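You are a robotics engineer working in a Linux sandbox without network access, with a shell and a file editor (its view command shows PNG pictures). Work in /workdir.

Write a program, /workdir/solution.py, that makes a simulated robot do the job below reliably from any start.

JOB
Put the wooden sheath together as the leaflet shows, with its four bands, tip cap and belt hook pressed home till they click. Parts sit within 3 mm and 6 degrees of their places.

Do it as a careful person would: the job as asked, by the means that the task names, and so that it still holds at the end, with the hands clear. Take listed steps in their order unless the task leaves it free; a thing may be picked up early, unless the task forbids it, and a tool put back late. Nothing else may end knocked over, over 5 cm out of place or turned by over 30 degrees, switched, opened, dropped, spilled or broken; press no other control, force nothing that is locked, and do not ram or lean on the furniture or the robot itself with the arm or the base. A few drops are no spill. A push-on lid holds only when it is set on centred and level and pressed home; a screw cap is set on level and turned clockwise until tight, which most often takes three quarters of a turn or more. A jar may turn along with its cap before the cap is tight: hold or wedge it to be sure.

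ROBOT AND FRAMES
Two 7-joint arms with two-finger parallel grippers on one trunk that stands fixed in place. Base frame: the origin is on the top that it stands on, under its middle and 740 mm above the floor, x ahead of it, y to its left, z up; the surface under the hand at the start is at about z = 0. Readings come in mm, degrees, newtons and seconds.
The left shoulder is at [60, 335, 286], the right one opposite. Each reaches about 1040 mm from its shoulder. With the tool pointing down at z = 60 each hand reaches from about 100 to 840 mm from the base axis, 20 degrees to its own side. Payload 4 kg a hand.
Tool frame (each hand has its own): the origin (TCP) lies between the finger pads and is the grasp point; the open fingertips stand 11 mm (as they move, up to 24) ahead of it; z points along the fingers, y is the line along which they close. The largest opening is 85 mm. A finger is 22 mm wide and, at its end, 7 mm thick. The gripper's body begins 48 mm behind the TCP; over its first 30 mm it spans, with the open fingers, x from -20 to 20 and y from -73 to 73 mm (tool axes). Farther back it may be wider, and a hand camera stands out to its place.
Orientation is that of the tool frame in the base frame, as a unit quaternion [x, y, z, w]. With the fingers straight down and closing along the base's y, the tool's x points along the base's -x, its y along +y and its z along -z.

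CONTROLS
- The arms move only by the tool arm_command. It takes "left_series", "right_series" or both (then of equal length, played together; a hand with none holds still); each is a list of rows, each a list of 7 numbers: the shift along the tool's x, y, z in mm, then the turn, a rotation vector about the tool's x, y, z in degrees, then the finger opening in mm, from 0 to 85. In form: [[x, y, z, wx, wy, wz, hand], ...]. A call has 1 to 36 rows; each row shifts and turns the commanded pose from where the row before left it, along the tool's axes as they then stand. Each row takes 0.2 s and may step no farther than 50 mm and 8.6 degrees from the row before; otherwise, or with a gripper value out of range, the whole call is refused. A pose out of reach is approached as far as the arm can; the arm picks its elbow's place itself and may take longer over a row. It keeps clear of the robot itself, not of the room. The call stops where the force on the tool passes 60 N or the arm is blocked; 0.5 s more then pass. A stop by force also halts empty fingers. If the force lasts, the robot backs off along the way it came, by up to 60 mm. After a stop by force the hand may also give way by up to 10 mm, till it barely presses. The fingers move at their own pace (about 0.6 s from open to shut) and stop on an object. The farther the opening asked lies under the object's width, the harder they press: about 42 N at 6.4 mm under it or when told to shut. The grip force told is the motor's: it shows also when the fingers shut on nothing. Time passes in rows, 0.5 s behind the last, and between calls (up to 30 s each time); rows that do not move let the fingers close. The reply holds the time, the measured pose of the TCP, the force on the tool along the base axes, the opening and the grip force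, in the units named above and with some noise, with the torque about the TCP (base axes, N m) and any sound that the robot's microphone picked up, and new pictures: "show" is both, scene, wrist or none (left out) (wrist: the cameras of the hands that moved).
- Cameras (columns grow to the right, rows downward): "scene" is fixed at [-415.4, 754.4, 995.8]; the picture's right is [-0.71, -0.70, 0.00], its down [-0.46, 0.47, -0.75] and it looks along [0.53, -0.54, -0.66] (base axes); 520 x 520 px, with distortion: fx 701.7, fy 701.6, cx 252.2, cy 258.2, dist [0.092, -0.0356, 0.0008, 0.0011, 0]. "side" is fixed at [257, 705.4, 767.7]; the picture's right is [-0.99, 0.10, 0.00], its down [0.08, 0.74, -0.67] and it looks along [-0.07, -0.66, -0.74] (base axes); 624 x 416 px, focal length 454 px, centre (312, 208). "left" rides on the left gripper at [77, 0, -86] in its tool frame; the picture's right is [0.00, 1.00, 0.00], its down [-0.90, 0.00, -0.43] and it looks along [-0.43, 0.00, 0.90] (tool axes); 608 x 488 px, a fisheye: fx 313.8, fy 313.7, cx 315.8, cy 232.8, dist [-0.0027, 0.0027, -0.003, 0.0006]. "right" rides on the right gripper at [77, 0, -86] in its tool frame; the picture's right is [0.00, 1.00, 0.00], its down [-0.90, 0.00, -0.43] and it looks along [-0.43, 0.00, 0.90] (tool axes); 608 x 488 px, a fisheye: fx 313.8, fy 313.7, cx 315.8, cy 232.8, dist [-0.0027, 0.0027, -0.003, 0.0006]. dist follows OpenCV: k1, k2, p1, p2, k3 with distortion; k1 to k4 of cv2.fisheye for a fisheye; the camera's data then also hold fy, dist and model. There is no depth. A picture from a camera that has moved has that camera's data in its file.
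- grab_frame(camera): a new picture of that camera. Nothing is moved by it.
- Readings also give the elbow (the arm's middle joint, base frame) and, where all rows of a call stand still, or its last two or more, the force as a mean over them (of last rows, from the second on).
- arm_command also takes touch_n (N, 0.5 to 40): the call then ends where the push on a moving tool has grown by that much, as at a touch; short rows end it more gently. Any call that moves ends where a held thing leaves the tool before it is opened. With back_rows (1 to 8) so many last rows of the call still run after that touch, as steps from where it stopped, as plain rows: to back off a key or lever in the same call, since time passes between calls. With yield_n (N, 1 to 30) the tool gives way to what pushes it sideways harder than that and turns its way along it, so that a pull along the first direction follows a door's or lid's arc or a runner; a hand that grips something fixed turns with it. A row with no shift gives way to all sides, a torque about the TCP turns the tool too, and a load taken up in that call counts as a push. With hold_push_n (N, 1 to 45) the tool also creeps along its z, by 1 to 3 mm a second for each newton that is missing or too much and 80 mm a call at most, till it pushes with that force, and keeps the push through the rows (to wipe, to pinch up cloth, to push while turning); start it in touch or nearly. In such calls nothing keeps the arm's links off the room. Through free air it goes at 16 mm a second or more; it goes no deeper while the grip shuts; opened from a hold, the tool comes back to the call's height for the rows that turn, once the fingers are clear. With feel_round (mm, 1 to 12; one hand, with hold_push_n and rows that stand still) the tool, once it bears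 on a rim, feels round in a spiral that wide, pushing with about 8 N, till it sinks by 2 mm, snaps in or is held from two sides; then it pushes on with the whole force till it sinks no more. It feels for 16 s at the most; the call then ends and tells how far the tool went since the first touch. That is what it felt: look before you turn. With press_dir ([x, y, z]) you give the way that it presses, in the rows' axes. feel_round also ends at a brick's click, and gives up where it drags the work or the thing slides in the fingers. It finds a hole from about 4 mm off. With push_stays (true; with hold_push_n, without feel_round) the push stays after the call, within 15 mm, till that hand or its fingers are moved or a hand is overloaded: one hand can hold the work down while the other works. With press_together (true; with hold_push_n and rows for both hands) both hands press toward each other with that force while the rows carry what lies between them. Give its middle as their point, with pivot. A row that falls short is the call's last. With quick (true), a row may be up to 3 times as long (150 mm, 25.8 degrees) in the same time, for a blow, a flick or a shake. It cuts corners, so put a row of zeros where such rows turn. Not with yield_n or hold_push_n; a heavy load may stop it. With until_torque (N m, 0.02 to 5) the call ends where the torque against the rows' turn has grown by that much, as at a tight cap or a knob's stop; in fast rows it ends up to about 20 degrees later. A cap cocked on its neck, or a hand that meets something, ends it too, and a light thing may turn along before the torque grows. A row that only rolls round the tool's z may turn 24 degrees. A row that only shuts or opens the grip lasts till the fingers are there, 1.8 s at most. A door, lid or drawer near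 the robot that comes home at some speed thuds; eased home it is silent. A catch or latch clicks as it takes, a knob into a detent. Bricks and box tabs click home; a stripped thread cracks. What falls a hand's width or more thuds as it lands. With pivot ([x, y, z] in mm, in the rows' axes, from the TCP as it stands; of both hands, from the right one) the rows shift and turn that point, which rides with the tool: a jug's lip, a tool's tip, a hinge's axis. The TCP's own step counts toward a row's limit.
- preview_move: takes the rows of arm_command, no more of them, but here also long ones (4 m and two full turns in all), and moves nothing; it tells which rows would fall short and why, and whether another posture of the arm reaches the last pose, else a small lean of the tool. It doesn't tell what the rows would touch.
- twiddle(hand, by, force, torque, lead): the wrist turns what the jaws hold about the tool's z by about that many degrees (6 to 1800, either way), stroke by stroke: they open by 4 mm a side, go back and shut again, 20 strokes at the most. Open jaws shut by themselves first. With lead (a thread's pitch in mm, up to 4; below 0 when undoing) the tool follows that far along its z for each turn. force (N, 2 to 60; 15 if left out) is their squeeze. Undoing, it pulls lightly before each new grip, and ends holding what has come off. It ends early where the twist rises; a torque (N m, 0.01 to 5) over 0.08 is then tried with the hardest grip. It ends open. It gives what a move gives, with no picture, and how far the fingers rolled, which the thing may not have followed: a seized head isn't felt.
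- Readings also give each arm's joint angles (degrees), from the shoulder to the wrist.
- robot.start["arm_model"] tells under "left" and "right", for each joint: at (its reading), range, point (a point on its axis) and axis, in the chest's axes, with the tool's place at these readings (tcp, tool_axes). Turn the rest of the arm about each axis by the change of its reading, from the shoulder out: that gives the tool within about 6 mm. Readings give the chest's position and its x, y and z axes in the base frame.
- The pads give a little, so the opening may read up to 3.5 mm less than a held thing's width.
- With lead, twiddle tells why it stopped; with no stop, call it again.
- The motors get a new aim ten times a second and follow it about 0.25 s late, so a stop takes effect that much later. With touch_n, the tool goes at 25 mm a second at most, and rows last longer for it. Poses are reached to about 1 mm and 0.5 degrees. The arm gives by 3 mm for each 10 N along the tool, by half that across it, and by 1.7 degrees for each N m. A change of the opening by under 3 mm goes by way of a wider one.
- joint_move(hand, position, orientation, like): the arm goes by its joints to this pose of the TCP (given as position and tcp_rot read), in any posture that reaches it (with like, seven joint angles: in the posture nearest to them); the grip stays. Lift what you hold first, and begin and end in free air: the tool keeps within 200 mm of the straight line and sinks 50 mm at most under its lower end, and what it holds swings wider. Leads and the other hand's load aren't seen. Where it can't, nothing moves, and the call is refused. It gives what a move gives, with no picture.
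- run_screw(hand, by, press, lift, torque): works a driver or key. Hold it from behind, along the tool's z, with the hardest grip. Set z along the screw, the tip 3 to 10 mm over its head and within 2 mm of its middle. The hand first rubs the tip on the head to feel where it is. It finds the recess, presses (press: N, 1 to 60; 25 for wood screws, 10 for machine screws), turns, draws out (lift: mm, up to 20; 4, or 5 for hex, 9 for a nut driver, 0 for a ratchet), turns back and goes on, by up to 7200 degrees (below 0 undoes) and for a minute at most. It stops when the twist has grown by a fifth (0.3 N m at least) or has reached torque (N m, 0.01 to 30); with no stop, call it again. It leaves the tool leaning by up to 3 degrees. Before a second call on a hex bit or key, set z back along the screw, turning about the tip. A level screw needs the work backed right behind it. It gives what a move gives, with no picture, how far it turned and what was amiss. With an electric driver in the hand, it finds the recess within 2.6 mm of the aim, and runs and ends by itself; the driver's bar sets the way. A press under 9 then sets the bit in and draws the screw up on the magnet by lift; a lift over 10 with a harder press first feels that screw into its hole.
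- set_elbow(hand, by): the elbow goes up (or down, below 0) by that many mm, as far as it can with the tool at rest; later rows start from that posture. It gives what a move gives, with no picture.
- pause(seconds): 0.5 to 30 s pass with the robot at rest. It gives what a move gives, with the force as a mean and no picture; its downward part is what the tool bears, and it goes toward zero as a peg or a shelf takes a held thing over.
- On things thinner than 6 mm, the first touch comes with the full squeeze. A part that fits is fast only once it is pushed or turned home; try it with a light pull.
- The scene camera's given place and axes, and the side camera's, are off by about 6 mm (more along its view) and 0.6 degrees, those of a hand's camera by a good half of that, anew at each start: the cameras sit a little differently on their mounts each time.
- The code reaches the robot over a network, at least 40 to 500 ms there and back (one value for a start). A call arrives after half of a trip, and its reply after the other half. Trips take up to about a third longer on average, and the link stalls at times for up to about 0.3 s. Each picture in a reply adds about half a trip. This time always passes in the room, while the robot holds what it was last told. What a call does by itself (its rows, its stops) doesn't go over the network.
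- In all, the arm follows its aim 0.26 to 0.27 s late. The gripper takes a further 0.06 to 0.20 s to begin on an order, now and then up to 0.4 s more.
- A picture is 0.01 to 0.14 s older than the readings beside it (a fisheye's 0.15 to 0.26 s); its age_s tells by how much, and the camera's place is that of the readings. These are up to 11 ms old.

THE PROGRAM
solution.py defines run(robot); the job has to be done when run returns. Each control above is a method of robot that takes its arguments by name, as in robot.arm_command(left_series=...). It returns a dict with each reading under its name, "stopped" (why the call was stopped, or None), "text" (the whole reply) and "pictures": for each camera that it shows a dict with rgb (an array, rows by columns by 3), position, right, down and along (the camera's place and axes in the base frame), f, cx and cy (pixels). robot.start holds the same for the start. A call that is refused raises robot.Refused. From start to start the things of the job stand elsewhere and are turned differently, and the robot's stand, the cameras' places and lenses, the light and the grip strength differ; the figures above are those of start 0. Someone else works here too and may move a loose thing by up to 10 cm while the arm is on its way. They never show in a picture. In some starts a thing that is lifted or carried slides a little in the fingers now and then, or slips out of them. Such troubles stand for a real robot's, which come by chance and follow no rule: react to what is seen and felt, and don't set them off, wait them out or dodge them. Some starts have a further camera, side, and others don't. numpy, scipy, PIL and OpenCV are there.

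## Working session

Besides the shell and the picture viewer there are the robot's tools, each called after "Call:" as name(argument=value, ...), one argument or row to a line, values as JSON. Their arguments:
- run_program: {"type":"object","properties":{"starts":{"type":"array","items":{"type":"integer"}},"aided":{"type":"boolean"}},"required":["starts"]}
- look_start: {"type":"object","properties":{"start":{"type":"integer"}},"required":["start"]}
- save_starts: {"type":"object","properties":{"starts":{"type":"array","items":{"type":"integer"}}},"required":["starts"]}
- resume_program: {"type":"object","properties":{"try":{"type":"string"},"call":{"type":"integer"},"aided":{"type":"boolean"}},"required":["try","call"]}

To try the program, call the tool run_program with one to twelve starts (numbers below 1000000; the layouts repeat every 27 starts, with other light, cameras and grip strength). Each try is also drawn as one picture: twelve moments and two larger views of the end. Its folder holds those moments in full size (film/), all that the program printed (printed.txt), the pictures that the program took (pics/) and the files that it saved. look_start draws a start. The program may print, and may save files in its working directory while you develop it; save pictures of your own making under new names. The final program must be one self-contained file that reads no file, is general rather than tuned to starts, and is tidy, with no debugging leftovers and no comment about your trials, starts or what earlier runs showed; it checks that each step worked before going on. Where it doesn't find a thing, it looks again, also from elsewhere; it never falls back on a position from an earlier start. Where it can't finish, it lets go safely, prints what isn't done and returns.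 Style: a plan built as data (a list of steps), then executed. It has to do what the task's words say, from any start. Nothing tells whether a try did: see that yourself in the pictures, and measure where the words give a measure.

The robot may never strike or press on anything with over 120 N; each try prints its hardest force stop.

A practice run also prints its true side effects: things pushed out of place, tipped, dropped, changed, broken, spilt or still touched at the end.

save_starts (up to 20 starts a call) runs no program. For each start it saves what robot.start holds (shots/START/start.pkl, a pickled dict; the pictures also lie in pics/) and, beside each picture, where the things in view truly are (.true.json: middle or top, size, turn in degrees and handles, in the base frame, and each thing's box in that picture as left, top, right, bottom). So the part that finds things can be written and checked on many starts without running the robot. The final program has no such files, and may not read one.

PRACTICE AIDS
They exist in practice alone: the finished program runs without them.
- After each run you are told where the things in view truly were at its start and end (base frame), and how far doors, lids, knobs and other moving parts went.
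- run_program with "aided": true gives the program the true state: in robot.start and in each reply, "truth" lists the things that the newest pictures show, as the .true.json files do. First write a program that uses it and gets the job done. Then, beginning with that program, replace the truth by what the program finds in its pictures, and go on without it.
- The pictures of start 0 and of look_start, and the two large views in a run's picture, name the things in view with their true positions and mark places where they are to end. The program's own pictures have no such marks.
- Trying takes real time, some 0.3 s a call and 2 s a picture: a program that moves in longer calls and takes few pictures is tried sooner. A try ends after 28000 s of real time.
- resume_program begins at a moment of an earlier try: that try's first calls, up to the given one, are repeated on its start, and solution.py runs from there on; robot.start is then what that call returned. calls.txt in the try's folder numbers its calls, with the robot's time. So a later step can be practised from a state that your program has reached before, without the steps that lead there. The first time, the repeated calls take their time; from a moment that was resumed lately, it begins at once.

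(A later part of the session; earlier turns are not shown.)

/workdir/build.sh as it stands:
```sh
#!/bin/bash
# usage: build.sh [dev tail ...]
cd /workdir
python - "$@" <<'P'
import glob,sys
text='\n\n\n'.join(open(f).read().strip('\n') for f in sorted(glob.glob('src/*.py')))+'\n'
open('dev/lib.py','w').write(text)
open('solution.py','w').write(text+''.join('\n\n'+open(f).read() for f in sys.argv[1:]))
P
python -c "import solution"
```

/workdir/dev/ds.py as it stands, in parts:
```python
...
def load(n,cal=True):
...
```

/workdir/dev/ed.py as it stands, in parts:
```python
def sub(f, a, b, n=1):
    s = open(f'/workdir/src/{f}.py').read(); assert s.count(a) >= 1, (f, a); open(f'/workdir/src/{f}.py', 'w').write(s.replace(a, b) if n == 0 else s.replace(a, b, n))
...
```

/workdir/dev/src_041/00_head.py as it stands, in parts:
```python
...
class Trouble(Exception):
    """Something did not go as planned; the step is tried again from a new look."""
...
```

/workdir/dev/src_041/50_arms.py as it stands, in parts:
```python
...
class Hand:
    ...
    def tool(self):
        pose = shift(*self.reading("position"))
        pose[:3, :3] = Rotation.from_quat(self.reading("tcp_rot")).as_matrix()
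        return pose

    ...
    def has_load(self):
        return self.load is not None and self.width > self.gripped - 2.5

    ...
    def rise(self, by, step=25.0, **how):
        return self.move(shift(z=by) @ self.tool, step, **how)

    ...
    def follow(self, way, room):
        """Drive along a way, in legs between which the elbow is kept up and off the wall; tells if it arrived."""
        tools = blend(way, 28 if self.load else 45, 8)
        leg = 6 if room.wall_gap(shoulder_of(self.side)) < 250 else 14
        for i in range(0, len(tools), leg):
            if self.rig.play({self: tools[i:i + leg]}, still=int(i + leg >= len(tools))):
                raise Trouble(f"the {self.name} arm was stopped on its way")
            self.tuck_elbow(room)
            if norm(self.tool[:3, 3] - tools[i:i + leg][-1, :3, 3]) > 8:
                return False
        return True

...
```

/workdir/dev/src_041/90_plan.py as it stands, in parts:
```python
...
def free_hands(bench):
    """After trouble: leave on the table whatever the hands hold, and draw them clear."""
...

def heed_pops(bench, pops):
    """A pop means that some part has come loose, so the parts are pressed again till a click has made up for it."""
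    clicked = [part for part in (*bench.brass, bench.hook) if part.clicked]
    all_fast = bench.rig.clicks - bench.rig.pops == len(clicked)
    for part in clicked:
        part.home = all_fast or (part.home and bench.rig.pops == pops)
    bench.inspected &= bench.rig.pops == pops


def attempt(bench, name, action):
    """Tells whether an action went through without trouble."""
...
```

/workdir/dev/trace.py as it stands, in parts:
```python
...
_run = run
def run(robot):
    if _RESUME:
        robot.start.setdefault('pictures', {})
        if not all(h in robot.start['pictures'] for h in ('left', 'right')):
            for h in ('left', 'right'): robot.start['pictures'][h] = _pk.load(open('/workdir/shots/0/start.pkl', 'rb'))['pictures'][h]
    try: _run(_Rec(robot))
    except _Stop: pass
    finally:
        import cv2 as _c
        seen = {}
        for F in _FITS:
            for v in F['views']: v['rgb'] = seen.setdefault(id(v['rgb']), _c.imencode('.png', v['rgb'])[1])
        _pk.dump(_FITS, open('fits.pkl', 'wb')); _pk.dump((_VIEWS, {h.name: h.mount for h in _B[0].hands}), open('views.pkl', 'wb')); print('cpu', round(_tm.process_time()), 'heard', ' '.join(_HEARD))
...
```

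```bash
cd /workdir; cat src/30_views.py src/40_finding.py; python -m pyflakes dev/lib.py 2>&1 | head
```

```text
# ---------------------------------------------------------------- pictures

def values_at(image, pixels):
    return cv2.remap(image, pixels.astype(np.float32), None, cv2.INTER_LINEAR, borderMode=cv2.BORDER_REPLICATE)


def ramp(value, zero, one):
    return np.clip((value - zero) / (one - zero), 0, 1)


def grown(image, by):
    return cv2.dilate(image, np.ones((2 * by + 1,) * 2, np.uint8))


def closed(image, by):
    """An image with its dark gaps filled."""
    return cv2.morphologyEx(image, cv2.MORPH_CLOSE, np.ones((2 * by + 1,) * 2, np.uint8))


def glint(red, yellow, light):
    """The white highlights on brass."""
    return ramp(red, -0.04, -0.16) * ramp(light, 0.05, 0.25) * grown(ramp(yellow, 0.25, 0.4), 12)


# From a picture's tones: how surely a pixel has a colour, and an image that falls by about 1 where that colour ends.
SHARES = {
    "paper": lambda red, yellow, light: closed(ramp(red, -0.05, -0.11) * ramp(light, -0.1, 0.15) * ramp(yellow, 0.03, 0), 12),
    "wood": lambda red, yellow, light: ramp(yellow + 0.3 * light, 0.08, 0.17) * ramp(yellow, 0.42, 0.3),
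    "brass": lambda red, yellow, light: np.minimum(ramp(yellow, 0.2, 0.38) + glint(red, yellow, light), 1),
    "dark": lambda red, yellow, light: ramp(red - 0.1 * light, 0.11, 0.23) * ramp(yellow, 0.36, 0.26) * ramp(light, 0.1, -0.1),
    "pit": lambda red, yellow, light: ramp(closed(light, 8) - light, 0.15, 0.5),
}
SHADES = {
    "paper": lambda red, yellow, light: light - 3 * red,
    "wood": lambda red, yellow, light: 0.8 * np.exp(light) + 2 * np.minimum(yellow, 0.15),
    "brass": lambda red, yellow, light: np.minimum(np.maximum(1.8 * yellow, 0) + 0.9 * glint(red, yellow, light), 1),
    "dark": lambda red, yellow, light: 1.5 * np.minimum(red, 0.3) - np.exp(light),
}


class View:
    """A picture and the camera that took it."""

    def __init__(self, picture, hand=None):
        self.rgb, self.hand, self.images = picture["rgb"], hand, {}
        self.focal = np.array([picture["f"], picture.get("fy", picture["f"])])
        self.centre = np.array([picture["cx"], picture["cy"]])
        self.fisheye = picture.get("model") == "fisheye"
        self.bends = np.array(picture.get("dist", [0.0]))[:4 if self.fisheye else 2]
        u, _, vt = np.linalg.svd(np.stack([picture["right"], picture["down"], picture["along"]], 1))
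        self.told = shift(*picture["position"])
        self.told[:3, :3] = u @ vt
        if hand:
            self.tool, self.opening = hand.tool, hand.width

    @property
    def pose(self):
        return self.tool @ self.hand.mount if self.hand else self.told

    @property
    def eye(self):
        return self.pose[:3, 3]

    def stretch(self, t):
        return 1 + t * t * np.polyval(self.bends[::-1], t * t)

    def pixels(self, points):
        pose = self.pose
        local = (points - pose[:3, 3]) @ pose[:3, :3]
        off = np.maximum(norm(local[..., :2]), 1e-9)
        t = np.arctan2(off, local[..., 2])
        t = np.minimum(t, 1.6) if self.fisheye else np.tan(np.minimum(t, 0.9))
        return local[..., :2] * (t * self.stretch(t) / off)[..., None] * self.focal + self.centre

    def rays(self, pixels):
        flat = (pixels - self.centre) / self.focal
        t = size = np.maximum(norm(flat), 1e-9)
        for _ in range(4):
            t = size / self.stretch(t)
        t = t if self.fisheye else np.arctan(t)
        return np.concatenate([flat * (np.sin(t) / size)[..., None], np.cos(t)[..., None]], -1) @ self.pose[:3, :3].T

    def on_plane(self, pixels, z):
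        rays = self.rays(pixels)
        return self.eye + rays * ((z - self.eye[2]) / np.minimum(rays[..., 2], -1e-3))[..., None]

    def shows(self, points):
        """Whether points are in the picture and not behind the hand's own fingers."""
        pixels = self.pixels(points)
        seen = ((pixels > 3) & (pixels < np.array(self.rgb.shape[1::-1]) - 4)).all(-1)
        if self.hand:
            seen &= norm((pixels - self.centre) / self.focal) < 0.97
            to_tool = inverse(self.tool)
            boxes = np.array(finger_boxes(self.opening) + body_boxes(self.opening)[:1])
            eye, ends = placed(to_tool, self.eye), placed(to_tool, points[seen])
            cuts = (boxes - eye) / (ends - eye + 1e-9)[:, None, None]
            enter, leave = cuts.min(2).max(-1), cuts.max(2).min(-1)
            seen[seen] = ~((enter < leave) & (enter > 0) & (enter < 0.995)).any(1)
        return seen

    def sample(self, image, points):
        """The values of an image of this view at a table of points."""
        return values_at(image, self.pixels(points))

    def tones(self):
        """How much redder, yellower and brighter than the table each pixel is, as logarithms."""
        red, green, blue = np.log(cv2.GaussianBlur(self.rgb.astype(np.float32), (0, 0), 0.7) + 8).transpose(2, 0, 1)
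        tones = np.dstack([red - green, green - blue, green])
        spots = table_grid(self.eye if self.hand else (300, 0), 400, 16)
        found = self.sample(tones, spots)[self.shows(spots)]
        warm = found[(found[:, 0] > np.percentile(found[:, 0], 80) - 0.08) & (found[:, 2] > 3.8)]
        return (tones - np.median(warm, 0)).transpose(2, 0, 1)

    def share(self, colour):
        if ("share", colour) not in self.images:
            self.images["share", colour] = SHARES[colour](*self.tones).astype(np.float32)
        return self.images["share", colour]

    def shade(self, colour):
        if ("shade", colour) not in self.images:
            self.images["shade", colour] = SHADES[colour](*self.tones).astype(np.float32)
        return self.images["shade", colour]

    def cover(self, things):
        """A mask of the pixels that some things take up."""
        mask = np.zeros(self.rgb.shape[:2], np.uint8)
        for thing in things:
            for rim in thing.shape.rims:
                cv2.fillConvexPoly(mask, cv2.convexHull((8 * self.pixels(placed(thing.pose, rim))).round().astype(np.int32)), 1, shift=3)
        return mask

    def trust(self, points):
        """More for what is near and below the camera."""
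        return (300 / norm(points - self.eye)) ** 2 * np.maximum(unit(self.eye - points)[..., 2], 0.3)


def table_grid(middle, half, cell, z=0.0):
    steps = np.arange(-half, half + cell / 2, cell)
    return np.stack(np.meshgrid(middle[0] + steps, middle[1] + steps, [z], indexing="ij"), -1)[:, :, 0]


def match_grain(views, middle, reach):
    """Pairs of pixels that show the same spot of the table's grain, each with a weight for either direction."""
    cell, half = 0.75, 22
    grid, maps, pairs = table_grid(middle, 190, cell), [], []
    for view in views:
        grain = view.sample(cv2.GaussianBlur(np.log(view.rgb.sum(2, dtype=np.float32) + 10), (0, 0), 0.7), grid)
        coarse = grid[::4, ::4]
        usable = view.shows(coarse) & (norm(coarse - view.eye) ** 2 / view.eye[2] < 450)
        usable = cv2.erode(usable.astype(np.uint8), np.ones((13, 13), np.uint8))
        maps.append((grain - cv2.GaussianBlur(grain, (0, 0), 5), usable))
    spots = range(half + reach, len(grid) - half - reach, 28)
    for (i, j), x, y in itertools.product(itertools.combinations(range(len(views)), 2), spots, spots):
        patch = maps[i][0][x - half:x + half + 1, y - half:y + half + 1]
        if not (maps[i][1][x // 4, y // 4] and maps[j][1][x // 4, y // 4]) or patch.std() > 0.05:
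            continue
        wide = half + reach
        fit = cv2.matchTemplate(maps[j][0][x - wide:x + wide + 1, y - wide:y + wide + 1], patch, cv2.TM_CCOEFF_NORMED)
        a, b = np.unravel_index(fit.argmax(), fit.shape)
        if fit[a, b] < 0.55 or min(a, b) == 0 or max(a, b) == 2 * reach:
            continue
        q = fit[a - 1:a + 2, b - 1:b + 2]
        cross = (q[2, 2] + q[0, 0] - q[0, 2] - q[2, 0]) / 4
        peak = -np.array([[q[2, 1] + q[0, 1] - 2 * q[1, 1], cross], [cross, q[1, 2] + q[1, 0] - 2 * q[1, 1]]])
        sharpness, axes = np.linalg.eigh(peak)
        if sharpness[0] > 0.002:
            off = np.array([a, b]) - reach + np.linalg.solve(peak, [q[2, 1] - q[0, 1], q[1, 2] - q[1, 0]]) / 2
            pairs.append((i, j, grid[x, y], grid[x, y] + np.r_[off * cell, 0], (axes * np.sqrt(10 * sharpness)).T))
    return pairs


def calibrate(hand, views, middle):
    """Find how a hand's camera sits from views of one spot of the table; gives the number of good matches."""
    good = 0
    for reach in (15, 6):
        pairs = match_grain(views, middle, reach)
        if len(pairs) < 20:
            break
        first, second, *spots, weights = map(np.array, zip(*pairs))
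        which, spots, mount = np.r_[first, second], np.vstack(spots), hand.mount
        pixels = [view.pixels(spots[which == k]) for k, view in enumerate(views)]

        def misfit(trial):
            hand.mount = mount @ from_six(trial)
            for k, view in enumerate(views):
                spots[which == k] = view.on_plane(pixels[k], 0.0)
            apart = np.einsum("nij,nj->ni", weights, spots[:len(pairs), :2] - spots[len(pairs):, :2])
            return np.r_[apart.ravel(), trial * (0.03, 0.03, 0.03, 0.2, 0.2, 0.2)]

        errors = misfit(least_squares(misfit, np.zeros(6), loss="cauchy", f_scale=0.2, x_scale=[1, 1, 1, 0.3, 0.3, 0.3]).x)
        good = int((norm(errors[:-6].reshape(-1, 2)) < 0.3).sum())
    return good
# ---------------------------------------------------------------- finding shapes in pictures

TABLE_MIDDLE = (450, 0)
FLAT = (30, 30, 0.01, 0.001, 0.001, 15)     # how far a thing that lies on something may be from a guess


def find_edges(view, colour, points, out, reach):
    """Near each point, the pixel where the colour ends; with the way across the edge and the edge's strength."""
    pixels = view.pixels(points)
    along = unit(view.pixels(points + 0.1 * np.cross(out, unit(points - view.eye))) - pixels)
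    across = along[:, ::-1] * (1, -1)
    across *= np.sign(dot(across, view.pixels(points + 0.1 * out) - pixels))[:, None]
    steps = np.arange(-reach - 1, reach + 1.1, 0.5)
    lines = pixels[:, None] + across[:, None] * steps[:, None]
    profiles = sum(values_at(view.shade(colour), lines + k * along[:, None]) for k in (-1, 0, 1)) / 3
    drops, steps = profiles[:, :-4] - profiles[:, 4:], steps[2:-2]
    peak = np.clip((drops * np.exp(-0.5 * (steps / reach) ** 2)).argmax(1), 1, len(steps) - 2)
    before, top, after = (drops[np.arange(len(peak)), peak + k] for k in (-1, 0, 1))
    at = steps[peak] + np.clip(0.25 * (before - after) / np.minimum(before - 2 * top + after, -1e-6), -0.5, 0.5)
    return pixels + across * at[:, None], across, np.maximum(top, 0)


def visible_outline(view, shape, pose, others=()):
    """The part of a shape's outline that a view shows free of the others, in the shape's frame."""
    points, out = shape.face.outline(placed(inverse(pose), view.eye))
    seen = view.shows(placed(pose, points))
    for other in others:
        into = inverse(other.pose)
        far = np.inf if other.shape.colour == shape.colour else 1.0
        seen &= ~other.shape.crossed(placed(into, view.eye), placed(into @ pose, points + 0.5 * out), far)
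    return points[seen], out[seen]


def fit(shape, pose, views, freedom=FLAT, reaches=(8, 5, 3, 2), others=(), axes=np.eye(4)):
    """Lay a shape's outline on the edges in some views. Gives the pose and the share of the outline that is on an edge.

    The freedom tells how far the pose may change along and about the given axes.
    """
    frame = shift(*placed(pose, shape.middle))
    frame[:3, :3] = axes[:3, :3]
    local, six, stiffness = inverse(frame) @ pose, np.zeros(6), 1 / np.square(freedom)
    stiffness[5] += 1e6 * (shape is PEG and abs(pose[2, 2]) > 0.99)       # a standing peg has no heading
    for reach in reaches:
        pose, found = frame @ from_six(six) @ local, []
        for view in views:
            points, out = visible_outline(view, shape, pose, others)
            if len(points):
                found.append((view, points, *find_edges(view, shape.colour, placed(pose, points), out @ pose[:3, :3].T, reach)))
        if not found:
            return pose, 0.0

        def misfit(trial):
            moved = frame @ from_six(trial) @ local
            return np.concatenate([dot(view.pixels(placed(moved, points)) - edge, across) for view, points, edge, across, _ in found])

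        strength = ramp(np.concatenate([entry[-1] for entry in found]), 0.03, 0.25)
        for _ in range(3):
            errors = misfit(six)
            slopes = np.array([(misfit(six + step) - errors) * 1e3 for step in np.eye(6) * 1e-3])
            weighted = slopes * strength / (1 + (errors / (0.2 * reach)) ** 2)
            six = six - np.linalg.solve(weighted @ slopes.T + np.diag(stiffness), weighted @ errors + stiffness * six)
    return frame @ from_six(six) @ local, float(np.mean(strength * ramp(np.abs(misfit(six)), 1.5, 0.5)))


def search(views, colour, inside, outside, yaws, cell, others=(), count=1, unseen=0.5):
    """Poses on the table at which the inside points have a colour that the outside points lack.

    Gives so many for each yaw, with their scores, the best first. What no view shows has the share unseen of the colour.
    """
    points = np.vstack([inside, outside])
    signs = np.r_[np.full(len(inside), 1 / len(inside)), np.full(len(outside), -1 / len(outside))]
    maps, found, covers = {}, [], [grown(view.cover(others), 2) for view in views]
    for z in np.unique(points[:, 2]):
        grid, votes, weights = table_grid(TABLE_MIDDLE, 660, cell, z), 0, 0.1
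        for view, cover in zip(views, covers):
            pixels = view.pixels(grid)
            weight = cv2.resize(view.shows(grid[1::3, 1::3]) * view.trust(grid[1::3, 1::3]), grid.shape[:2]) * (1 - values_at(cover, pixels))
            votes, weights = votes + weight * (values_at(view.share(colour), pixels) - unseen), weights + weight
        maps[z] = (votes / weights).astype(np.float32)
    radius = int(norm(points[:, :2]).max() / cell) + 1
    for yaw in yaws:
        cells, score = (placed(turn(z=yaw), points)[:, :2] / cell).round().astype(int) + radius, 0
        for z, votes in maps.items():
            kernel = np.zeros((2 * radius + 1,) * 2, np.float32)
            np.add.at(kernel, tuple(cells[points[:, 2] == z].T), signs[points[:, 2] == z])
            score = score + cv2.filter2D(votes, -1, kernel, borderType=cv2.BORDER_CONSTANT)
        for _ in range(count):
            _, best, _, spot = cv2.minMaxLoc(score)
            found.append((best, shift(*grid[spot[::-1]][:2]) @ turn(z=yaw)))
            cv2.circle(score, spot, radius, -1, -1)
    return sorted(found, key=lambda entry: -entry[0])


def find_spots(views, colour, z, radius, others):
    """Places where a patch of a colour, of about this radius and at this height, may be; the clearest first."""
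    inside = prism(np.vstack([circle(0.75 * radius, 12), circle(0.35 * radius, 6)]), z, z)
    found = search(views, colour, inside, prism(circle(2 * radius + 4, 16), z, z), [0], min(radius / 2, 4), others, 30, 0.0)
    least = 0.05 if colour == "brass" else 0.12     # a band that lies flat shows only as a thin ring
    return [placed(pose, (0, 0, z)) for score, pose in found if score > least and pose[0, 3] > -45 and abs(pose[1, 3]) < 615]


def find_leaflet(views):
    """The pose of the leaflet, which faces the middle of the table; None if it is not made out."""
    def face(xs, rises):
        return np.array([(x, 141 * rise - 96, max(265 * rise, 0)) for x in xs for rise in rises])

    across, rises = np.linspace(-200, 200, 21), (0.03, 0.2, 0.4, 0.6, 0.8, 0.97)
    outside = np.vstack([face((-250, -228, 228, 250), rises), face(across[::2], (-0.1, 1.08))])
    found = search(views, "paper", face(across, rises), outside, np.arange(-180, 180, 6), 10)
    facing = [pose for _, pose in found if placed(inverse(pose), (300, 0, 0))[1] < 0]
    fits = [fit(LEAFLET, pose, views, reaches=(20, 12, 8, 5)) for pose in facing[:4]]
    pose, support = max(fits, key=lambda entry: entry[1], default=(None, 0))
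    return pose if support > 0.15 else None


def find_half(views, others, z):
    """The pose of the likeliest half of the sheath, about z high, apart from the others; or None."""
    xs = np.arange(5.0, 335, 10)
    widths = np.interp(xs, (0, 335), (29.5, 15))
    inside = np.array([(x, side * w, z) for x, w in zip(xs, widths - 5) for side in (-1, 0, 1)])
    outside = np.array([(x, side * w, z) for x, w in zip(xs[2:], widths[2:] + 7) for side in (-1, 1)]
                       + [(x, y, z) for x in (-16, -9, 343, 350) for y in (-12, -4, 4, 12)])
    score, pose = search(views, "wood", inside, outside, np.arange(-180, 180, 4), 4, others)[0]
    return pose if score > 0.4 else None


def pits_seen(view, shape, pose):
    """How dark a view is where a shape has its holes."""
    middles = placed(pose, [rim.mean(0) for rim in shape.face.pits])
    return float(view.sample(view.share("pit"), middles[None]).mean())


def find_plate(views, others):
    """The pose of the plate, which has the table's colour and is known by its holes; None if it is not made out."""
    holes = np.array([rim.mean(0) for rim in PLATE.pits] + [(42, -7, 16), (42, 7, 16)]).round(1)
    around = (holes[:5, None] + np.c_[circle(15, 6), np.zeros(6)]).reshape(-1, 3)
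    score, pose = search(views, "pit", holes, around, np.arange(-180, 180, 3), 2.5, others)[0]
    return fit(PLATE, pose, views, reaches=(4, 3, 2), others=others)[0] if score > 0.25 else None


def stencil(view, shape, pose):
    """Weights that are positive on a shape's image and negative on a seam round it, and their corner in the picture."""
    body = view.cover([Thing(shape, pose)])
    wider = grown(body, 4)
    x, y, width, height = cv2.boundingRect(wider)
    body, seam = (mask[y:y + height, x:x + width].astype(np.float32) for mask in (body, wider - body))
    return body / max(body.sum(), 1) - seam / max(seam.sum(), 1), x, y


def likeness(view, shape, pose, reach=0, hidden=0):
    """How well a shape at a pose matches the colours in a view; within reach pixels, the pose is moved to the best match."""
    weights, x, y = stencil(view, shape, pose)
    if not weights.size:
        return 0.0, pose
    share = np.pad(view.share(shape.colour) * (1 - hidden), reach)[y:y + weights.shape[0] + 2 * reach, x:x + weights.shape[1] + 2 * reach]
    _, score, _, spot = cv2.minMaxLoc(cv2.matchTemplate(share, weights, cv2.TM_CCORR))
    middle = placed(pose, shape.middle)
    return score, shift(*view.on_plane(view.pixels(middle) + spot - reach, middle[2]) - middle) @ pose


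def recognise(views, shape, near, floor, others):
    """How a shape best lies near a point, going by the first view and checked in the rest: a score and the pose."""
    view, guesses = views[0], []
    hidden = view.cover([other for other in others if other.shape.colour == shape.colour])
    for rest in shape.rests:
        is_ring = shape in BANDS and abs(rest[2, 0]) > 0.9
        reach = int((28 if is_ring else 15) * view.focal[0] / norm(near - view.eye))
        spot = view.on_plane(view.pixels(near), floor + placed(rest, shape.middle)[2])
        poses = [shift(*spot[:2], floor) @ turn(z=yaw) @ rest for yaw in range(0, 360 if len(shape.looks) < 4 else 180, 15)]
        guesses += sorted((likeness(view, shape, pose, reach, hidden) for pose in poses), key=lambda entry: -entry[0])[:2]
    best, results = max(score for score, _ in guesses), []
    for score, pose in guesses:
        if score > best - 0.2:
            pose, support = fit(shape, pose, [view], reaches=(5, 3, 2), others=others)
            seeing = [v for v in views if v.shows(placed(pose, shape.middle[None]))[0]] or [view]
            match = np.average([likeness(v, shape, pose, 1)[0] for v in seeing], weights=[v.trust(near) ** 0.5 for v in seeing])
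            results.append(((match + support) / 2, pose))
    return max(results, key=lambda entry: entry[0])
python3.13: No module named pyflakes
```

```bash
cd /workdir/dev; cat > e.py <<'E'
from ed import *
sub('50_arms', '''                raise Trouble(f"the {self.name} arm was stopped on its way")
''', '''                slipped = self.load and not self.has_load()
                raise Trouble(f"the {self.load.shape.name} slipped out of the fingers" if slipped else f"the {self.name} arm was stopped")
''')
sub('90_plan', '''def run(robot):
''', '''def withdraw(bench):
    if any(hand.load for hand in bench.hands):
        free_hands(bench)
    for hand in bench.hands:
        hand.rise(max(150 - hand.tool[2, 3], 0))


def run(robot):
''')
sub('90_plan', '''            heed_pops(bench, pops)
    for hand in bench.hands:
        hand.rise(max(150 - hand.tool[2, 3], 0))
''', '''            heed_pops(bench, pops)
    attempt(bench, "draw the hands clear", withdraw)
''')
E
cat ed.py; python e.py; cd ..; ./build.sh dev/trace.py; diff -r src dev/src_041
```

```text
def sub(f, a, b, n=1):
    s = open(f'/workdir/src/{f}.py').read(); assert s.count(a) >= 1, (f, a); open(f'/workdir/src/{f}.py', 'w').write(s.replace(a, b) if n == 0 else s.replace(a, b, n))
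def cut(f, a, b, new):
    s = open(f'/workdir/src/{f}.py').read(); i = s.index(a); j = s.index(b, i + 1) if b else len(s); open(f'/workdir/src/{f}.py', 'w').write(s[:i] + new + s[j:])
diff -r src/50_arms.py dev/src_041/50_arms.py
291,292c291
<                 slipped = self.load and not self.has_load()
<                 raise Trouble(f"the {self.load.shape.name} slipped out of the fingers" if slipped else f"the {self.name} arm was stopped")
---
>                 raise Trouble(f"the {self.name} arm was stopped on its way")
diff -r src/90_plan.py dev/src_041/90_plan.py
133,139d132
< def withdraw(bench):
<     if any(hand.load for hand in bench.hands):
<         free_hands(bench)
<     for hand in bench.hands:
<         hand.rise(max(150 - hand.tool[2, 3], 0))
< 
< 
151c144,145
<     attempt(bench, "draw the hands clear", withdraw)
---
>     for hand in bench.hands:
>         hand.rise(max(150 - hand.tool[2, 3], 0))
```

Call:
run_program(
  starts=[198,199,200,201,202,203,204,205,206,207,208,209],
)

```text
start 198: the program ran to its end; ended at 1228 s after 739 calls; force stops 0; side effects: none; picture: runs/042_start198/film.png
truly, at the start (base frame, mm): sheath back middle [612.0, 138.0, 6.0], turned 145.0 degrees; carved sheath front middle [675.0, -45.0, 9.0], turned 171.0 degrees; sheath peg middle [728.0, 67.0, 3.0], turned 113.0 degrees; sheath peg middle [851.0, 142.0, 8.0], turned 92.0 degrees; sheath peg middle [725.0, 98.0, 19.0], turned -16.0 degrees; sheath peg middle [870.0, -111.0, 8.0], turned -124.0 degrees; brass band middle [259.0, -19.0, 16.0], turned -7.0 degrees; brass band middle [401.0, 49.0, 15.0], turned 162.0 degrees; brass band middle [264.0, 80.0, 14.0], turned -158.0 degrees; brass band middle [374.0, -81.0, 13.0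], turned 145.0 degrees; brass tip cap middle [177.0, 141.0, 12.0], turned -14.0 degrees; belt hook middle [770.0, 276.0, 14.0], turned 2.0 degrees; sheath leaflet middle [614.0, -245.0, 133.0], turned 180.0 degrees
truly, at the end (base frame, mm): sheath back middle [515.0, 193.0, 7.0], turned -178.0 degrees; carved sheath front middle [515.0, 192.0, 22.0], turned 100.0 degrees; brass band middle [538.0, 109.0, 16.0], turned 167.0 degrees; brass band middle [526.0, 173.0, 15.0], turned 33.0 degrees; brass band middle [514.0, 237.0, 14.0], turned 22.0 degrees; brass band middle [504.0, 296.0, 13.0], turned -178.0 degrees; brass tip cap middle [492.0, 360.0, 12.0], turned 13.0 degrees; belt hook middle [544.0, 75.0, 37.0], turned 101.0 degrees; sheath leaflet middle [614.0, -245.0, 133.0], turned 180.0 degrees
The sheath is put together.
cpu 27 heard snap@404 snap@459 snap@520 snap@579 snap@701 snap@732

start 199: the program ran to its end; ended at 1157 s after 773 calls; force stops 0; side effects: none; picture: runs/042_start199/film.png
truly, at the start (base frame, mm): sheath back middle [220.0, 113.0, 6.0], turned -105.0 degrees; carved sheath front middle [326.0, 57.0, 9.0], turned -88.0 degrees; sheath peg middle [118.0, 69.0, 8.0], turned 43.0 degrees; sheath peg middle [220.0, 189.0, 19.0], turned -64.0 degrees; sheath peg middle [262.0, 134.0, 8.0], turned 136.0 degrees; sheath peg middle [313.0, 313.0, 8.0], turned 79.0 degrees; brass band middle [421.0, -213.0, 16.0], turned 130.0 degrees; brass band middle [168.0, -171.0, 15.0], turned -103.0 degrees; brass band middle [209.0, -256.0, 14.0], turned -113.0 degrees; brass band middle [210.0, -102.0, 13.0], turned -130.0 degrees; brass tip cap middle [207.0, -338.0, 12.0], turned 89.0 degrees; belt hook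 middle [263.0, 307.0, 9.0], turned -160.0 degrees; sheath leaflet middle [511.0, 122.0, 133.0], turned -83.0 degrees
truly, at the end (base frame, mm): sheath back middle [356.0, -76.0, 7.0], turned 176.0 degrees; carved sheath front middle [356.0, -76.0, 22.0], turned -91.0 degrees; sheath peg middle [330.0, 54.0, 14.0], turned -46.0 degrees; sheath peg middle [362.0, -144.0, 14.0], turned -82.0 degrees; brass band middle [350.0, 11.0, 16.0], turned 177.0 degrees; brass band middle [349.0, -54.0, 15.0], turned 3.0 degrees; brass band middle [348.0, -119.0, 14.0], turned 19.0 degrees; brass band middle [346.0, -179.0, 13.0], turned 20.0 degrees; brass tip cap middle [345.0, -244.0, 12.0], turned 11.0 degrees; belt hook middle [351.0, 45.0, 37.0], turned -91.0 degrees; sheath leaflet middle [511.0, 122.0, 133.0], turned -83.0 degrees
put peg 4 in: the right hand found no free way
The sheath is put together.
cpu 26 heard snap@408 snap@474 snap@545 snap@613 snap@718 snap@765

start 200: the program ran to its end; ended at 1116 s after 725 calls; force stops 0; side effects: none; picture: runs/042_start200/film.png
truly, at the start (base frame, mm): sheath back middle [360.0, -88.0, 6.0], turned -18.0 degrees; carved sheath front middle [385.0, 38.0, 9.0], turned -2.0 degrees; sheath peg middle [96.0, 65.0, 8.0], turned 170.0 degrees; sheath peg middle [205.0, -63.0, 19.0], turned 15.0 degrees; sheath peg middle [367.0, -181.0, 8.0], turned -95.0 degrees; sheath peg middle [358.0, -147.0, 8.0], turned 98.0 degrees; brass band middle [739.0, 43.0, 16.0], turned -159.0 degrees; brass band middle [581.0, -185.0, 15.0], turned -17.0 degrees; brass band middle [640.0, -208.0, 14.0], turned -24.0 degrees; brass band middle [587.0, -51.0, 13.0], turned -79.0 degrees; brass tip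 cap middle [774.0, -42.0, 12.0], turned 156.0 degrees; belt hook middle [350.0, -242.0, 14.0], turned -68.0 degrees; sheath leaflet middle [501.0, 223.0, 133.0], turned -8.0 degrees
truly, at the end (base frame, mm): sheath back middle [500.0, -193.0, 8.0], turned -2.0 degrees; carved sheath front middle [500.0, -193.0, 22.0], turned -92.0 degrees; brass band middle [495.0, -106.0, 16.0], turned -3.0 degrees; brass band middle [493.0, -171.0, 15.0], turned 179.0 degrees; brass band middle [491.0, -236.0, 14.0], turned 178.0 degrees; brass band middle [489.0, -296.0, 13.0], turned 177.0 degrees; brass tip cap middle [486.0, -361.0, 13.0], turned -2.0 degrees; belt hook middle [496.0, -72.0, 37.0], turned -92.0 degrees; sheath leaflet middle [501.0, 223.0, 133.0], turned -8.0 degrees
The sheath is put together.
cpu 23 heard snap@397 snap@449 snap@506 snap@564 snap@679 snap@717

start 201: the program ran to its end; ended at 1545 s after 1015 calls; force stops 0; side effects: none; picture: runs/042_start201/film.png
truly, at the start (base frame, mm): sheath back middle [647.0, 63.0, 6.0], turned 166.0 degrees; carved sheath front middle [568.0, -36.0, 9.0], turned 180.0 degrees; sheath peg middle [798.0, 193.0, 8.0], turned -90.0 degrees; sheath peg middle [739.0, 76.0, 19.0], turned 123.0 degrees; sheath peg middle [647.0, 130.0, 8.0], turned 80.0 degrees; sheath peg middle [705.0, -116.0, 8.0], turned 24.0 degrees; brass band middle [242.0, 80.0, 16.0], turned -8.0 degrees; brass band middle [420.0, 132.0, 15.0], turned 147.0 degrees; brass band middle [363.0, 153.0, 14.0], turned 177.0 degrees; brass band middle [428.0, -119.0, 13.0], turned 137.0 degrees; brass tip cap middle [185.0, 23.0, 12.0], turned -32.0 degrees; belt hook middle [666.0, 179.0, 14.0], turned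 87.0 degrees; sheath leaflet middle [601.0, -276.0, 133.0], turned -178.0 degrees
truly, at the end (base frame, mm): sheath back middle [537.0, 197.0, 7.0], turned 52.0 degrees; carved sheath front middle [537.0, 197.0, 22.0], turned 109.0 degrees; sheath peg middle [536.0, 268.0, 14.0], turned -43.0 degrees; sheath peg middle [508.0, 259.0, 14.0], turned 39.0 degrees; sheath peg middle [606.0, 84.0, 14.0], turned 41.0 degrees; brass band middle [573.0, 118.0, 16.0], turned 87.0 degrees; brass band middle [551.0, 179.0, 15.0], turned 47.0 degrees; brass band middle [530.0, 240.0, 14.0], turned -107.0 degrees; brass band middle [511.0, 297.0, 13.0], turned -167.0 degrees; brass tip cap middle [489.0, 358.0, 12.0], turned -163.0 degrees; belt hook middle [584.0, 85.0, 37.0], turned 109.0 degrees
slide band 2 on: the band 2 does not sit in the fingers as it should
slide band 3 on: the band 3 slipped out of the fingers
The sheath is put together.
cpu 29 heard snap@388 snap@520 snap@809 snap@867 snap@930 snap@962

start 202: the program ran to its end; ended at 1018 s after 672 calls; force stops 0; side effects: none; picture: runs/042_start202/film.png
truly, at the start (base frame, mm): sheath back middle [243.0, 69.0, 6.0], turned -103.0 degrees; carved sheath front middle [338.0, 27.0, 9.0], turned -89.0 degrees; sheath peg middle [157.0, 25.0, 8.0], turned 86.0 degrees; sheath peg middle [325.0, 232.0, 8.0], turned -169.0 degrees; sheath peg middle [279.0, 284.0, 8.0], turned 173.0 degrees; sheath peg middle [157.0, 75.0, 8.0], turned -16.0 degrees; brass band middle [349.0, -255.0, 16.0], turned 133.0 degrees; brass band middle [180.0, -214.0, 15.0], turned -121.0 degrees; brass band middle [279.0, -301.0, 14.0], turned -90.0 degrees; brass band middle [300.0, -186.0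, 13.0], turned -141.0 degrees; brass tip cap middle [254.0, -381.0, 12.0], turned 119.0 degrees; belt hook middle [102.0, 240.0, 14.0], turned 101.0 degrees; sheath leaflet middle [526.0, 19.0, 133.0], turned -91.0 degrees
truly, at the end (base frame, mm): sheath back middle [357.0, 81.0, 8.0], turned -8.0 degrees; carved sheath front middle [357.0, 81.0, 22.0], turned -90.0 degrees; brass band middle [350.0, 167.0, 16.0], turned -9.0 degrees; brass band middle [350.0, 102.0, 15.0], turned -7.0 degrees; brass band middle [350.0, 37.0, 14.0], turned -176.0 degrees; brass band middle [349.0, -23.0, 13.0], turned -3.0 degrees; brass tip cap middle [349.0, -88.0, 13.0], turned -4.0 degrees; belt hook middle [350.0, 201.0, 37.0], turned -90.0 degrees; sheath leaflet middle [526.0, 19.0, 133.0], turned -91.0 degrees
The sheath is put together.
cpu 23 heard snap@365 snap@435 snap@509 snap@586 snap@635 snap@664

start 203: the program ran to its end; ended at 1396 s after 917 calls; force stops 0; side effects: none; picture: runs/042_start203/film.png
truly, at the start (base frame, mm): sheath back middle [656.0, 57.0, 6.0], turned 178.0 degrees; carved sheath front middle [582.0, -66.0, 9.0], turned 179.0 degrees; sheath peg middle [556.0, 170.0, 8.0], turned 132.0 degrees; sheath peg middle [663.0, 85.0, 19.0], turned -133.0 degrees; sheath peg middle [916.0, 201.0, 8.0], turned 106.0 degrees; sheath peg middle [890.0, 107.0, 8.0], turned 22.0 degrees; brass band middle [409.0, 58.0, 16.0], turned 25.0 degrees; brass band middle [365.0, 179.0, 15.0], turned -172.0 degrees; brass band middle [276.0, 39.0, 14.0], turned 151.0 degrees; brass band middle [361.0, -81.0, 13.0], turned 132.0 degrees; brass tip cap middle [156.0, 95.0, 12.0], turned -28.0 degrees; belt hook middle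 [939.0, -61.0, 14.0], turned 131.0 degrees; sheath leaflet middle [577.0, -243.0, 133.0], turned 176.0 degrees
truly, at the end (base frame, mm): sheath back middle [475.0, 176.0, 7.0], turned 27.0 degrees; carved sheath front middle [475.0, 176.0, 22.0], turned 109.0 degrees; brass band middle [511.0, 97.0, 16.0], turned 34.0 degrees; brass band middle [490.0, 158.0, 15.0], turned -170.0 degrees; brass band middle [468.0, 220.0, 14.0], turned 25.0 degrees; brass band middle [449.0, 276.0, 13.0], turned -166.0 degrees; brass tip cap middle [428.0, 338.0, 12.0], turned 20.0 degrees; belt hook middle [522.0, 65.0, 37.0], turned 108.0 degrees; sheath leaflet middle [577.0, -243.0, 133.0], turned 176.0 degrees
put peg 2 in: the peg slipped out of the fingers
put peg 4 in: the peg slipped out of the fingers
slide tip cap on: the tip cap is not where it was
slide tip cap on: the tip cap slipped out of the fingers
The sheath is put together.
cpu 45 heard snap@497 snap@569 snap@651 snap@715 snap@855 snap@909

start 204: the program ran to its end; ended at 1391 s after 825 calls; force stops 0; side effects: none; picture: runs/042_start204/film.png
truly, at the start (base frame, mm): sheath back middle [245.0, -7.0, 6.0], turned -102.0 degrees; carved sheath front middle [347.0, -89.0, 9.0], turned -92.0 degrees; sheath peg middle [139.0, 4.0, 8.0], turned -169.0 degrees; sheath peg middle [380.0, 196.0, 8.0], turned 11.0 degrees; sheath peg middle [117.0, 269.0, 8.0], turned -90.0 degrees; brass band middle [393.0, -383.0, 16.0], turned 130.0 degrees; brass band middle [191.0, -258.0, 15.0], turned -78.0 degrees; brass band middle [150.0, -383.0, 14.0], turned -109.0 degrees; brass band middle [261.0, -237.0, 13.0], turned -148.0 degrees; brass tip cap middle [137.0, -481.0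, 12.0], turned 106.0 degrees; belt hook middle [60.0, 85.0, 14.0], turned -149.0 degrees; sheath leaflet middle [567.0, 13.0, 133.0], turned -80.0 degrees
truly, at the end (base frame, mm): sheath back middle [376.0, -97.0, 8.0], turned 1.0 degrees; carved sheath front middle [376.0, -97.0, 22.0], turned -92.0 degrees; brass band middle [372.0, -11.0, 16.0], turned 1.0 degrees; brass band middle [369.0, -76.0, 15.0], turned 176.0 degrees; brass band middle [367.0, -141.0, 14.0], turned 167.0 degrees; brass band middle [364.0, -201.0, 13.0], turned 5.0 degrees; brass tip cap middle [362.0, -266.0, 12.0], turned 3.0 degrees; belt hook middle [373.0, 23.0, 37.0], turned -92.0 degrees; sheath leaflet middle [567.0, 13.0, 133.0], turned -80.0 degrees
put peg 3 in: the peg slipped out of the fingers
put peg 4 in: no way was found to move the peg
lay the front on the pegs: the front slipped out of the fingers
The sheath is put together.
cpu 37 heard snap@531 snap@596 snap@665 snap@734 snap@785 snap@817

start 205: the program ran to its end; ended at 1233 s after 851 calls; force stops 0; side effects: none; picture: runs/042_start205/film.png
truly, at the start (base frame, mm): sheath back middle [673.0, 76.0, 6.0], turned 166.0 degrees; carved sheath front middle [571.0, -46.0, 9.0], turned 175.0 degrees; sheath peg middle [943.0, 36.0, 8.0], turned 115.0 degrees; sheath peg middle [624.0, 84.0, 19.0], turned 176.0 degrees; sheath peg middle [885.0, -177.0, 8.0], turned 107.0 degrees; sheath peg middle [714.0, 77.0, 19.0], turned -157.0 degrees; brass band middle [278.0, 5.0, 16.0], turned 36.0 degrees; brass band middle [343.0, 62.0, 15.0], turned 166.0 degrees; brass band middle [345.0, 166.0, 14.0], turned 149.0 degrees; brass band middle [348.0, -68.0, 13.0], turned 142.0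 degrees; brass tip cap middle [191.0, 160.0, 12.0], turned -32.0 degrees; belt hook middle [608.0, 37.0, 14.0], turned 164.0 degrees; sheath leaflet middle [510.0, -237.0, 133.0], turned 177.0 degrees
truly, at the end (base frame, mm): sheath back middle [483.0, 159.0, 7.0], turned -156.0 degrees; carved sheath front middle [483.0, 159.0, 22.0], turned 110.0 degrees; brass band middle [520.0, 81.0, 16.0], turned -157.0 degrees; brass band middle [498.0, 142.0, 15.0], turned -157.0 degrees; brass band middle [475.0, 203.0, 14.0], turned 20.0 degrees; brass band middle [454.0, 259.0, 13.0], turned 12.0 degrees; brass tip cap middle [432.0, 320.0, 12.0], turned -143.0 degrees; belt hook middle [532.0, 49.0, 37.0], turned 110.0 degrees; sheath leaflet middle [510.0, -237.0, 133.0], turned 177.0 degrees
slide band 2 on: the sheath did not come up
The sheath is put together.
cpu 31 heard snap@422 snap@544 snap@622 snap@682 snap@815 snap@843

start 206: the program ran to its end; ended at 1027 s after 690 calls; force stops 0; side effects: none; picture: runs/042_start206/film.png
truly, at the start (base frame, mm): sheath back middle [241.0, -73.0, 6.0], turned -102.0 degrees; carved sheath front middle [344.0, -39.0, 9.0], turned -91.0 degrees; sheath peg middle [443.0, -46.0, 8.0], turned 163.0 degrees; sheath peg middle [134.0, -88.0, 8.0], turned 45.0 degrees; sheath peg middle [127.0, 271.0, 8.0], turned 121.0 degrees; sheath peg middle [88.0, -3.0, 8.0], turned -63.0 degrees; brass band middle [185.0, -288.0, 16.0], turned 107.0 degrees; brass band middle [151.0, -373.0, 15.0], turned -64.0 degrees; brass band middle [263.0, -437.0, 14.0], turned -59.0 degrees; brass band middle [315.0, -381.0, 13.0], turned -114.0 degrees; brass tip cap middle [354.0, -507.0, 12.0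], turned 93.0 degrees; belt hook middle [120.0, 145.0, 14.0], turned -37.0 degrees; sheath leaflet middle [577.0, -35.0, 133.0], turned -94.0 degrees
truly, at the end (base frame, mm): sheath back middle [377.0, -54.0, 7.0], turned 178.0 degrees; carved sheath front middle [377.0, -54.0, 22.0], turned -91.0 degrees; brass band middle [371.0, 33.0, 16.0], turned 179.0 degrees; brass band middle [370.0, -32.0, 15.0], turned -1.0 degrees; brass band middle [369.0, -97.0, 14.0], turned 170.0 degrees; brass band middle [369.0, -157.0, 13.0], turned 3.0 degrees; brass tip cap middle [368.0, -222.0, 12.0], turned 178.0 degrees; belt hook middle [371.0, 67.0, 37.0], turned -90.0 degrees; sheath leaflet middle [577.0, -35.0, 133.0], turned -94.0 degrees
The sheath is put together.
cpu 25 heard snap@389 snap@461 snap@513 snap@564 snap@650 snap@682

start 207: the program ran to its end; ended at 1154 s after 786 calls; force stops 0; side effects: none; picture: runs/042_start207/film.png
truly, at the start (base frame, mm): sheath back middle [223.0, -23.0, 6.0], turned -104.0 degrees; carved sheath front middle [342.0, -41.0, 9.0], turned -96.0 degrees; sheath peg middle [383.0, 157.0, 8.0], turned 2.0 degrees; sheath peg middle [153.0, -86.0, 8.0], turned 88.0 degrees; sheath peg middle [227.0, 153.0, 3.0], turned -13.0 degrees; sheath peg middle [254.0, 78.0, 8.0], turned 160.0 degrees; brass band middle [359.0, -387.0, 16.0], turned 108.0 degrees; brass band middle [84.0, -214.0, 15.0], turned -60.0 degrees; brass band middle [159.0, -277.0, 14.0], turned -118.0 degrees; brass band middle [339.0, -296.0, 13.0], turned -107.0 degrees; brass tip cap middle [295.0, -442.0, 12.0], turned 113.0 degrees; belt hook middle [126.0, 32.0, 14.0], turned 149.0 degrees; sheath leaflet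 middle [545.0, -121.0, 133.0], turned -93.0 degrees
truly, at the end (base frame, mm): sheath back middle [360.0, -74.0, 7.0], turned -96.0 degrees; carved sheath front middle [360.0, -73.0, 22.0], turned -91.0 degrees; brass band middle [354.0, 13.0, 16.0], turned -71.0 degrees; brass band middle [353.0, -52.0, 15.0], turned -26.0 degrees; brass band middle [352.0, -117.0, 14.0], turned -156.0 degrees; brass band middle [352.0, -177.0, 13.0], turned -174.0 degrees; brass tip cap middle [351.0, -242.0, 12.0], turned -178.0 degrees; belt hook middle [354.0, 48.0, 37.0], turned -91.0 degrees; sheath leaflet middle [545.0, -121.0, 133.0], turned -93.0 degrees
put peg 4 in: no way was found to move the peg
The sheath is put together.
cpu 28 heard snap@449 snap@516 snap@594 snap@644 snap@731 snap@778

start 208: the program ran to its end; ended at 1273 s after 789 calls; force stops 0; side effects: none; picture: runs/042_start208/film.png
truly, at the start (base frame, mm): sheath back middle [227.0, 26.0, 6.0], turned -105.0 degrees; carved sheath front middle [323.0, 28.0, 9.0], turned -92.0 degrees; sheath peg middle [385.0, 10.0, 8.0], turned 92.0 degrees; sheath peg middle [200.0, 367.0, 8.0], turned -92.0 degrees; sheath peg middle [379.0, 261.0, 8.0], turned 58.0 degrees; sheath peg middle [143.0, 7.0, 8.0], turned 41.0 degrees; brass band middle [377.0, -340.0, 16.0], turned 72.0 degrees; brass band middle [213.0, -195.0, 15.0], turned -100.0 degrees; brass band middle [240.0, -331.0, 14.0], turned -64.0 degrees; brass band middle [295.0, -285.0, 13.0], turned -127.0 degrees; brass tip cap middle [380.0, -413.0, 12.0], turned 62.0 degrees; belt hook middle [143.0, 222.0, 14.0], turned 57.0 degrees; sheath leaflet middle [548.0, -59.0, 133.0], turned -92.0 degrees
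truly, at the end (base frame, mm): sheath back middle [374.0, 25.0, 7.0], turned -152.0 degrees; carved sheath front middle [374.0, 26.0, 22.0], turned -91.0 degrees; brass band middle [368.0, 112.0, 16.0], turned -124.0 degrees; brass band middle [367.0, 47.0, 15.0], turned -37.0 degrees; brass band middle [366.0, -18.0, 14.0], turned -63.0 degrees; brass band middle [365.0, -78.0, 13.0], turned -14.0 degrees; brass tip cap middle [363.0, -143.0, 12.0], turned -4.0 degrees; belt hook middle [369.0, 147.0, 37.0], turned -91.0 degrees; sheath leaflet middle [548.0, -59.0, 133.0], turned -92.0 degrees
slide band 4 on: the band 4 is not where it was
slide tip cap on: the tip cap is stuck on the sheath
The sheath is put together.
cpu 24 heard snap@367 snap@438 snap@491 snap@563 snap@743 snap@781

start 209: the program ran to its end; ended at 2557 s after 1448 calls; force stops 0; side effects: none; picture: runs/042_start209/film.png
truly, at the start (base frame, mm): sheath back middle [374.0, -72.0, 6.0], turned -12.0 degrees; carved sheath front middle [393.0, 24.0, 9.0], turned -2.0 degrees; sheath peg middle [70.0, 85.0, 8.0], turned 166.0 degrees; sheath peg middle [371.0, -213.0, 8.0], turned -27.0 degrees; sheath peg middle [259.0, -100.0, 19.0], turned -154.0 degrees; sheath peg middle [159.0, -78.0, 8.0], turned 31.0 degrees; brass band middle [724.0, 115.0, 16.0], turned -161.0 degrees; brass band middle [642.0, -169.0, 15.0], turned -3.0 degrees; brass band middle [609.0, -74.0, 14.0], turned -26.0 degrees; brass band middle [674.0, -52.0, 13.0], turned -56.0 degrees; brass tip cap middle [768.0, -85.0, 12.0], turned 162.0 degrees; belt hook middle [146.0, -151.0, 14.0], turned -82.0 degrees; sheath leaflet middle [375.0, 221.0, 133.0], turned 9.0 degrees
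truly, at the end (base frame, mm): sheath back middle [435.0, -135.0, 7.0], turned -173.0 degrees; carved sheath front middle [435.0, -135.0, 22.0], turned -91.0 degrees; brass band middle [429.0, -49.0, 16.0], turned -167.0 degrees; brass band middle [428.0, -114.0, 15.0], turned -10.0 degrees; brass band middle [427.0, -179.0, 14.0], turned -7.0 degrees; brass band middle [427.0, -239.0, 13.0], turned -175.0 degrees; brass tip cap middle [426.0, -304.0, 12.0], turned -2.0 degrees; belt hook middle [429.0, -15.0, 37.0], turned -90.0 degrees; sheath leaflet middle [375.0, 221.0, 133.0], turned 9.0 degrees
lay the back where both hands get at it: the back did not come up
lay the front on the pegs: a peg does not stand in its hole
slide band 1 on: the sheath slipped out of the fingers
lay the front on the pegs: a peg does not stand in its hole
put peg 4 in: no way was found to move the peg
put peg 4 in: the peg is not where it was
put peg 4 in: no way was found to move the peg
make room: the peg did not come up
lay the front on the pegs: the front slipped out of the fingers
lay the front on the pegs: a peg does not stand in its hole
The sheath is put together.
cpu 71 heard snap@1077 snap@1144 snap@1200 snap@1278 snap@1404 snap@1439
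```

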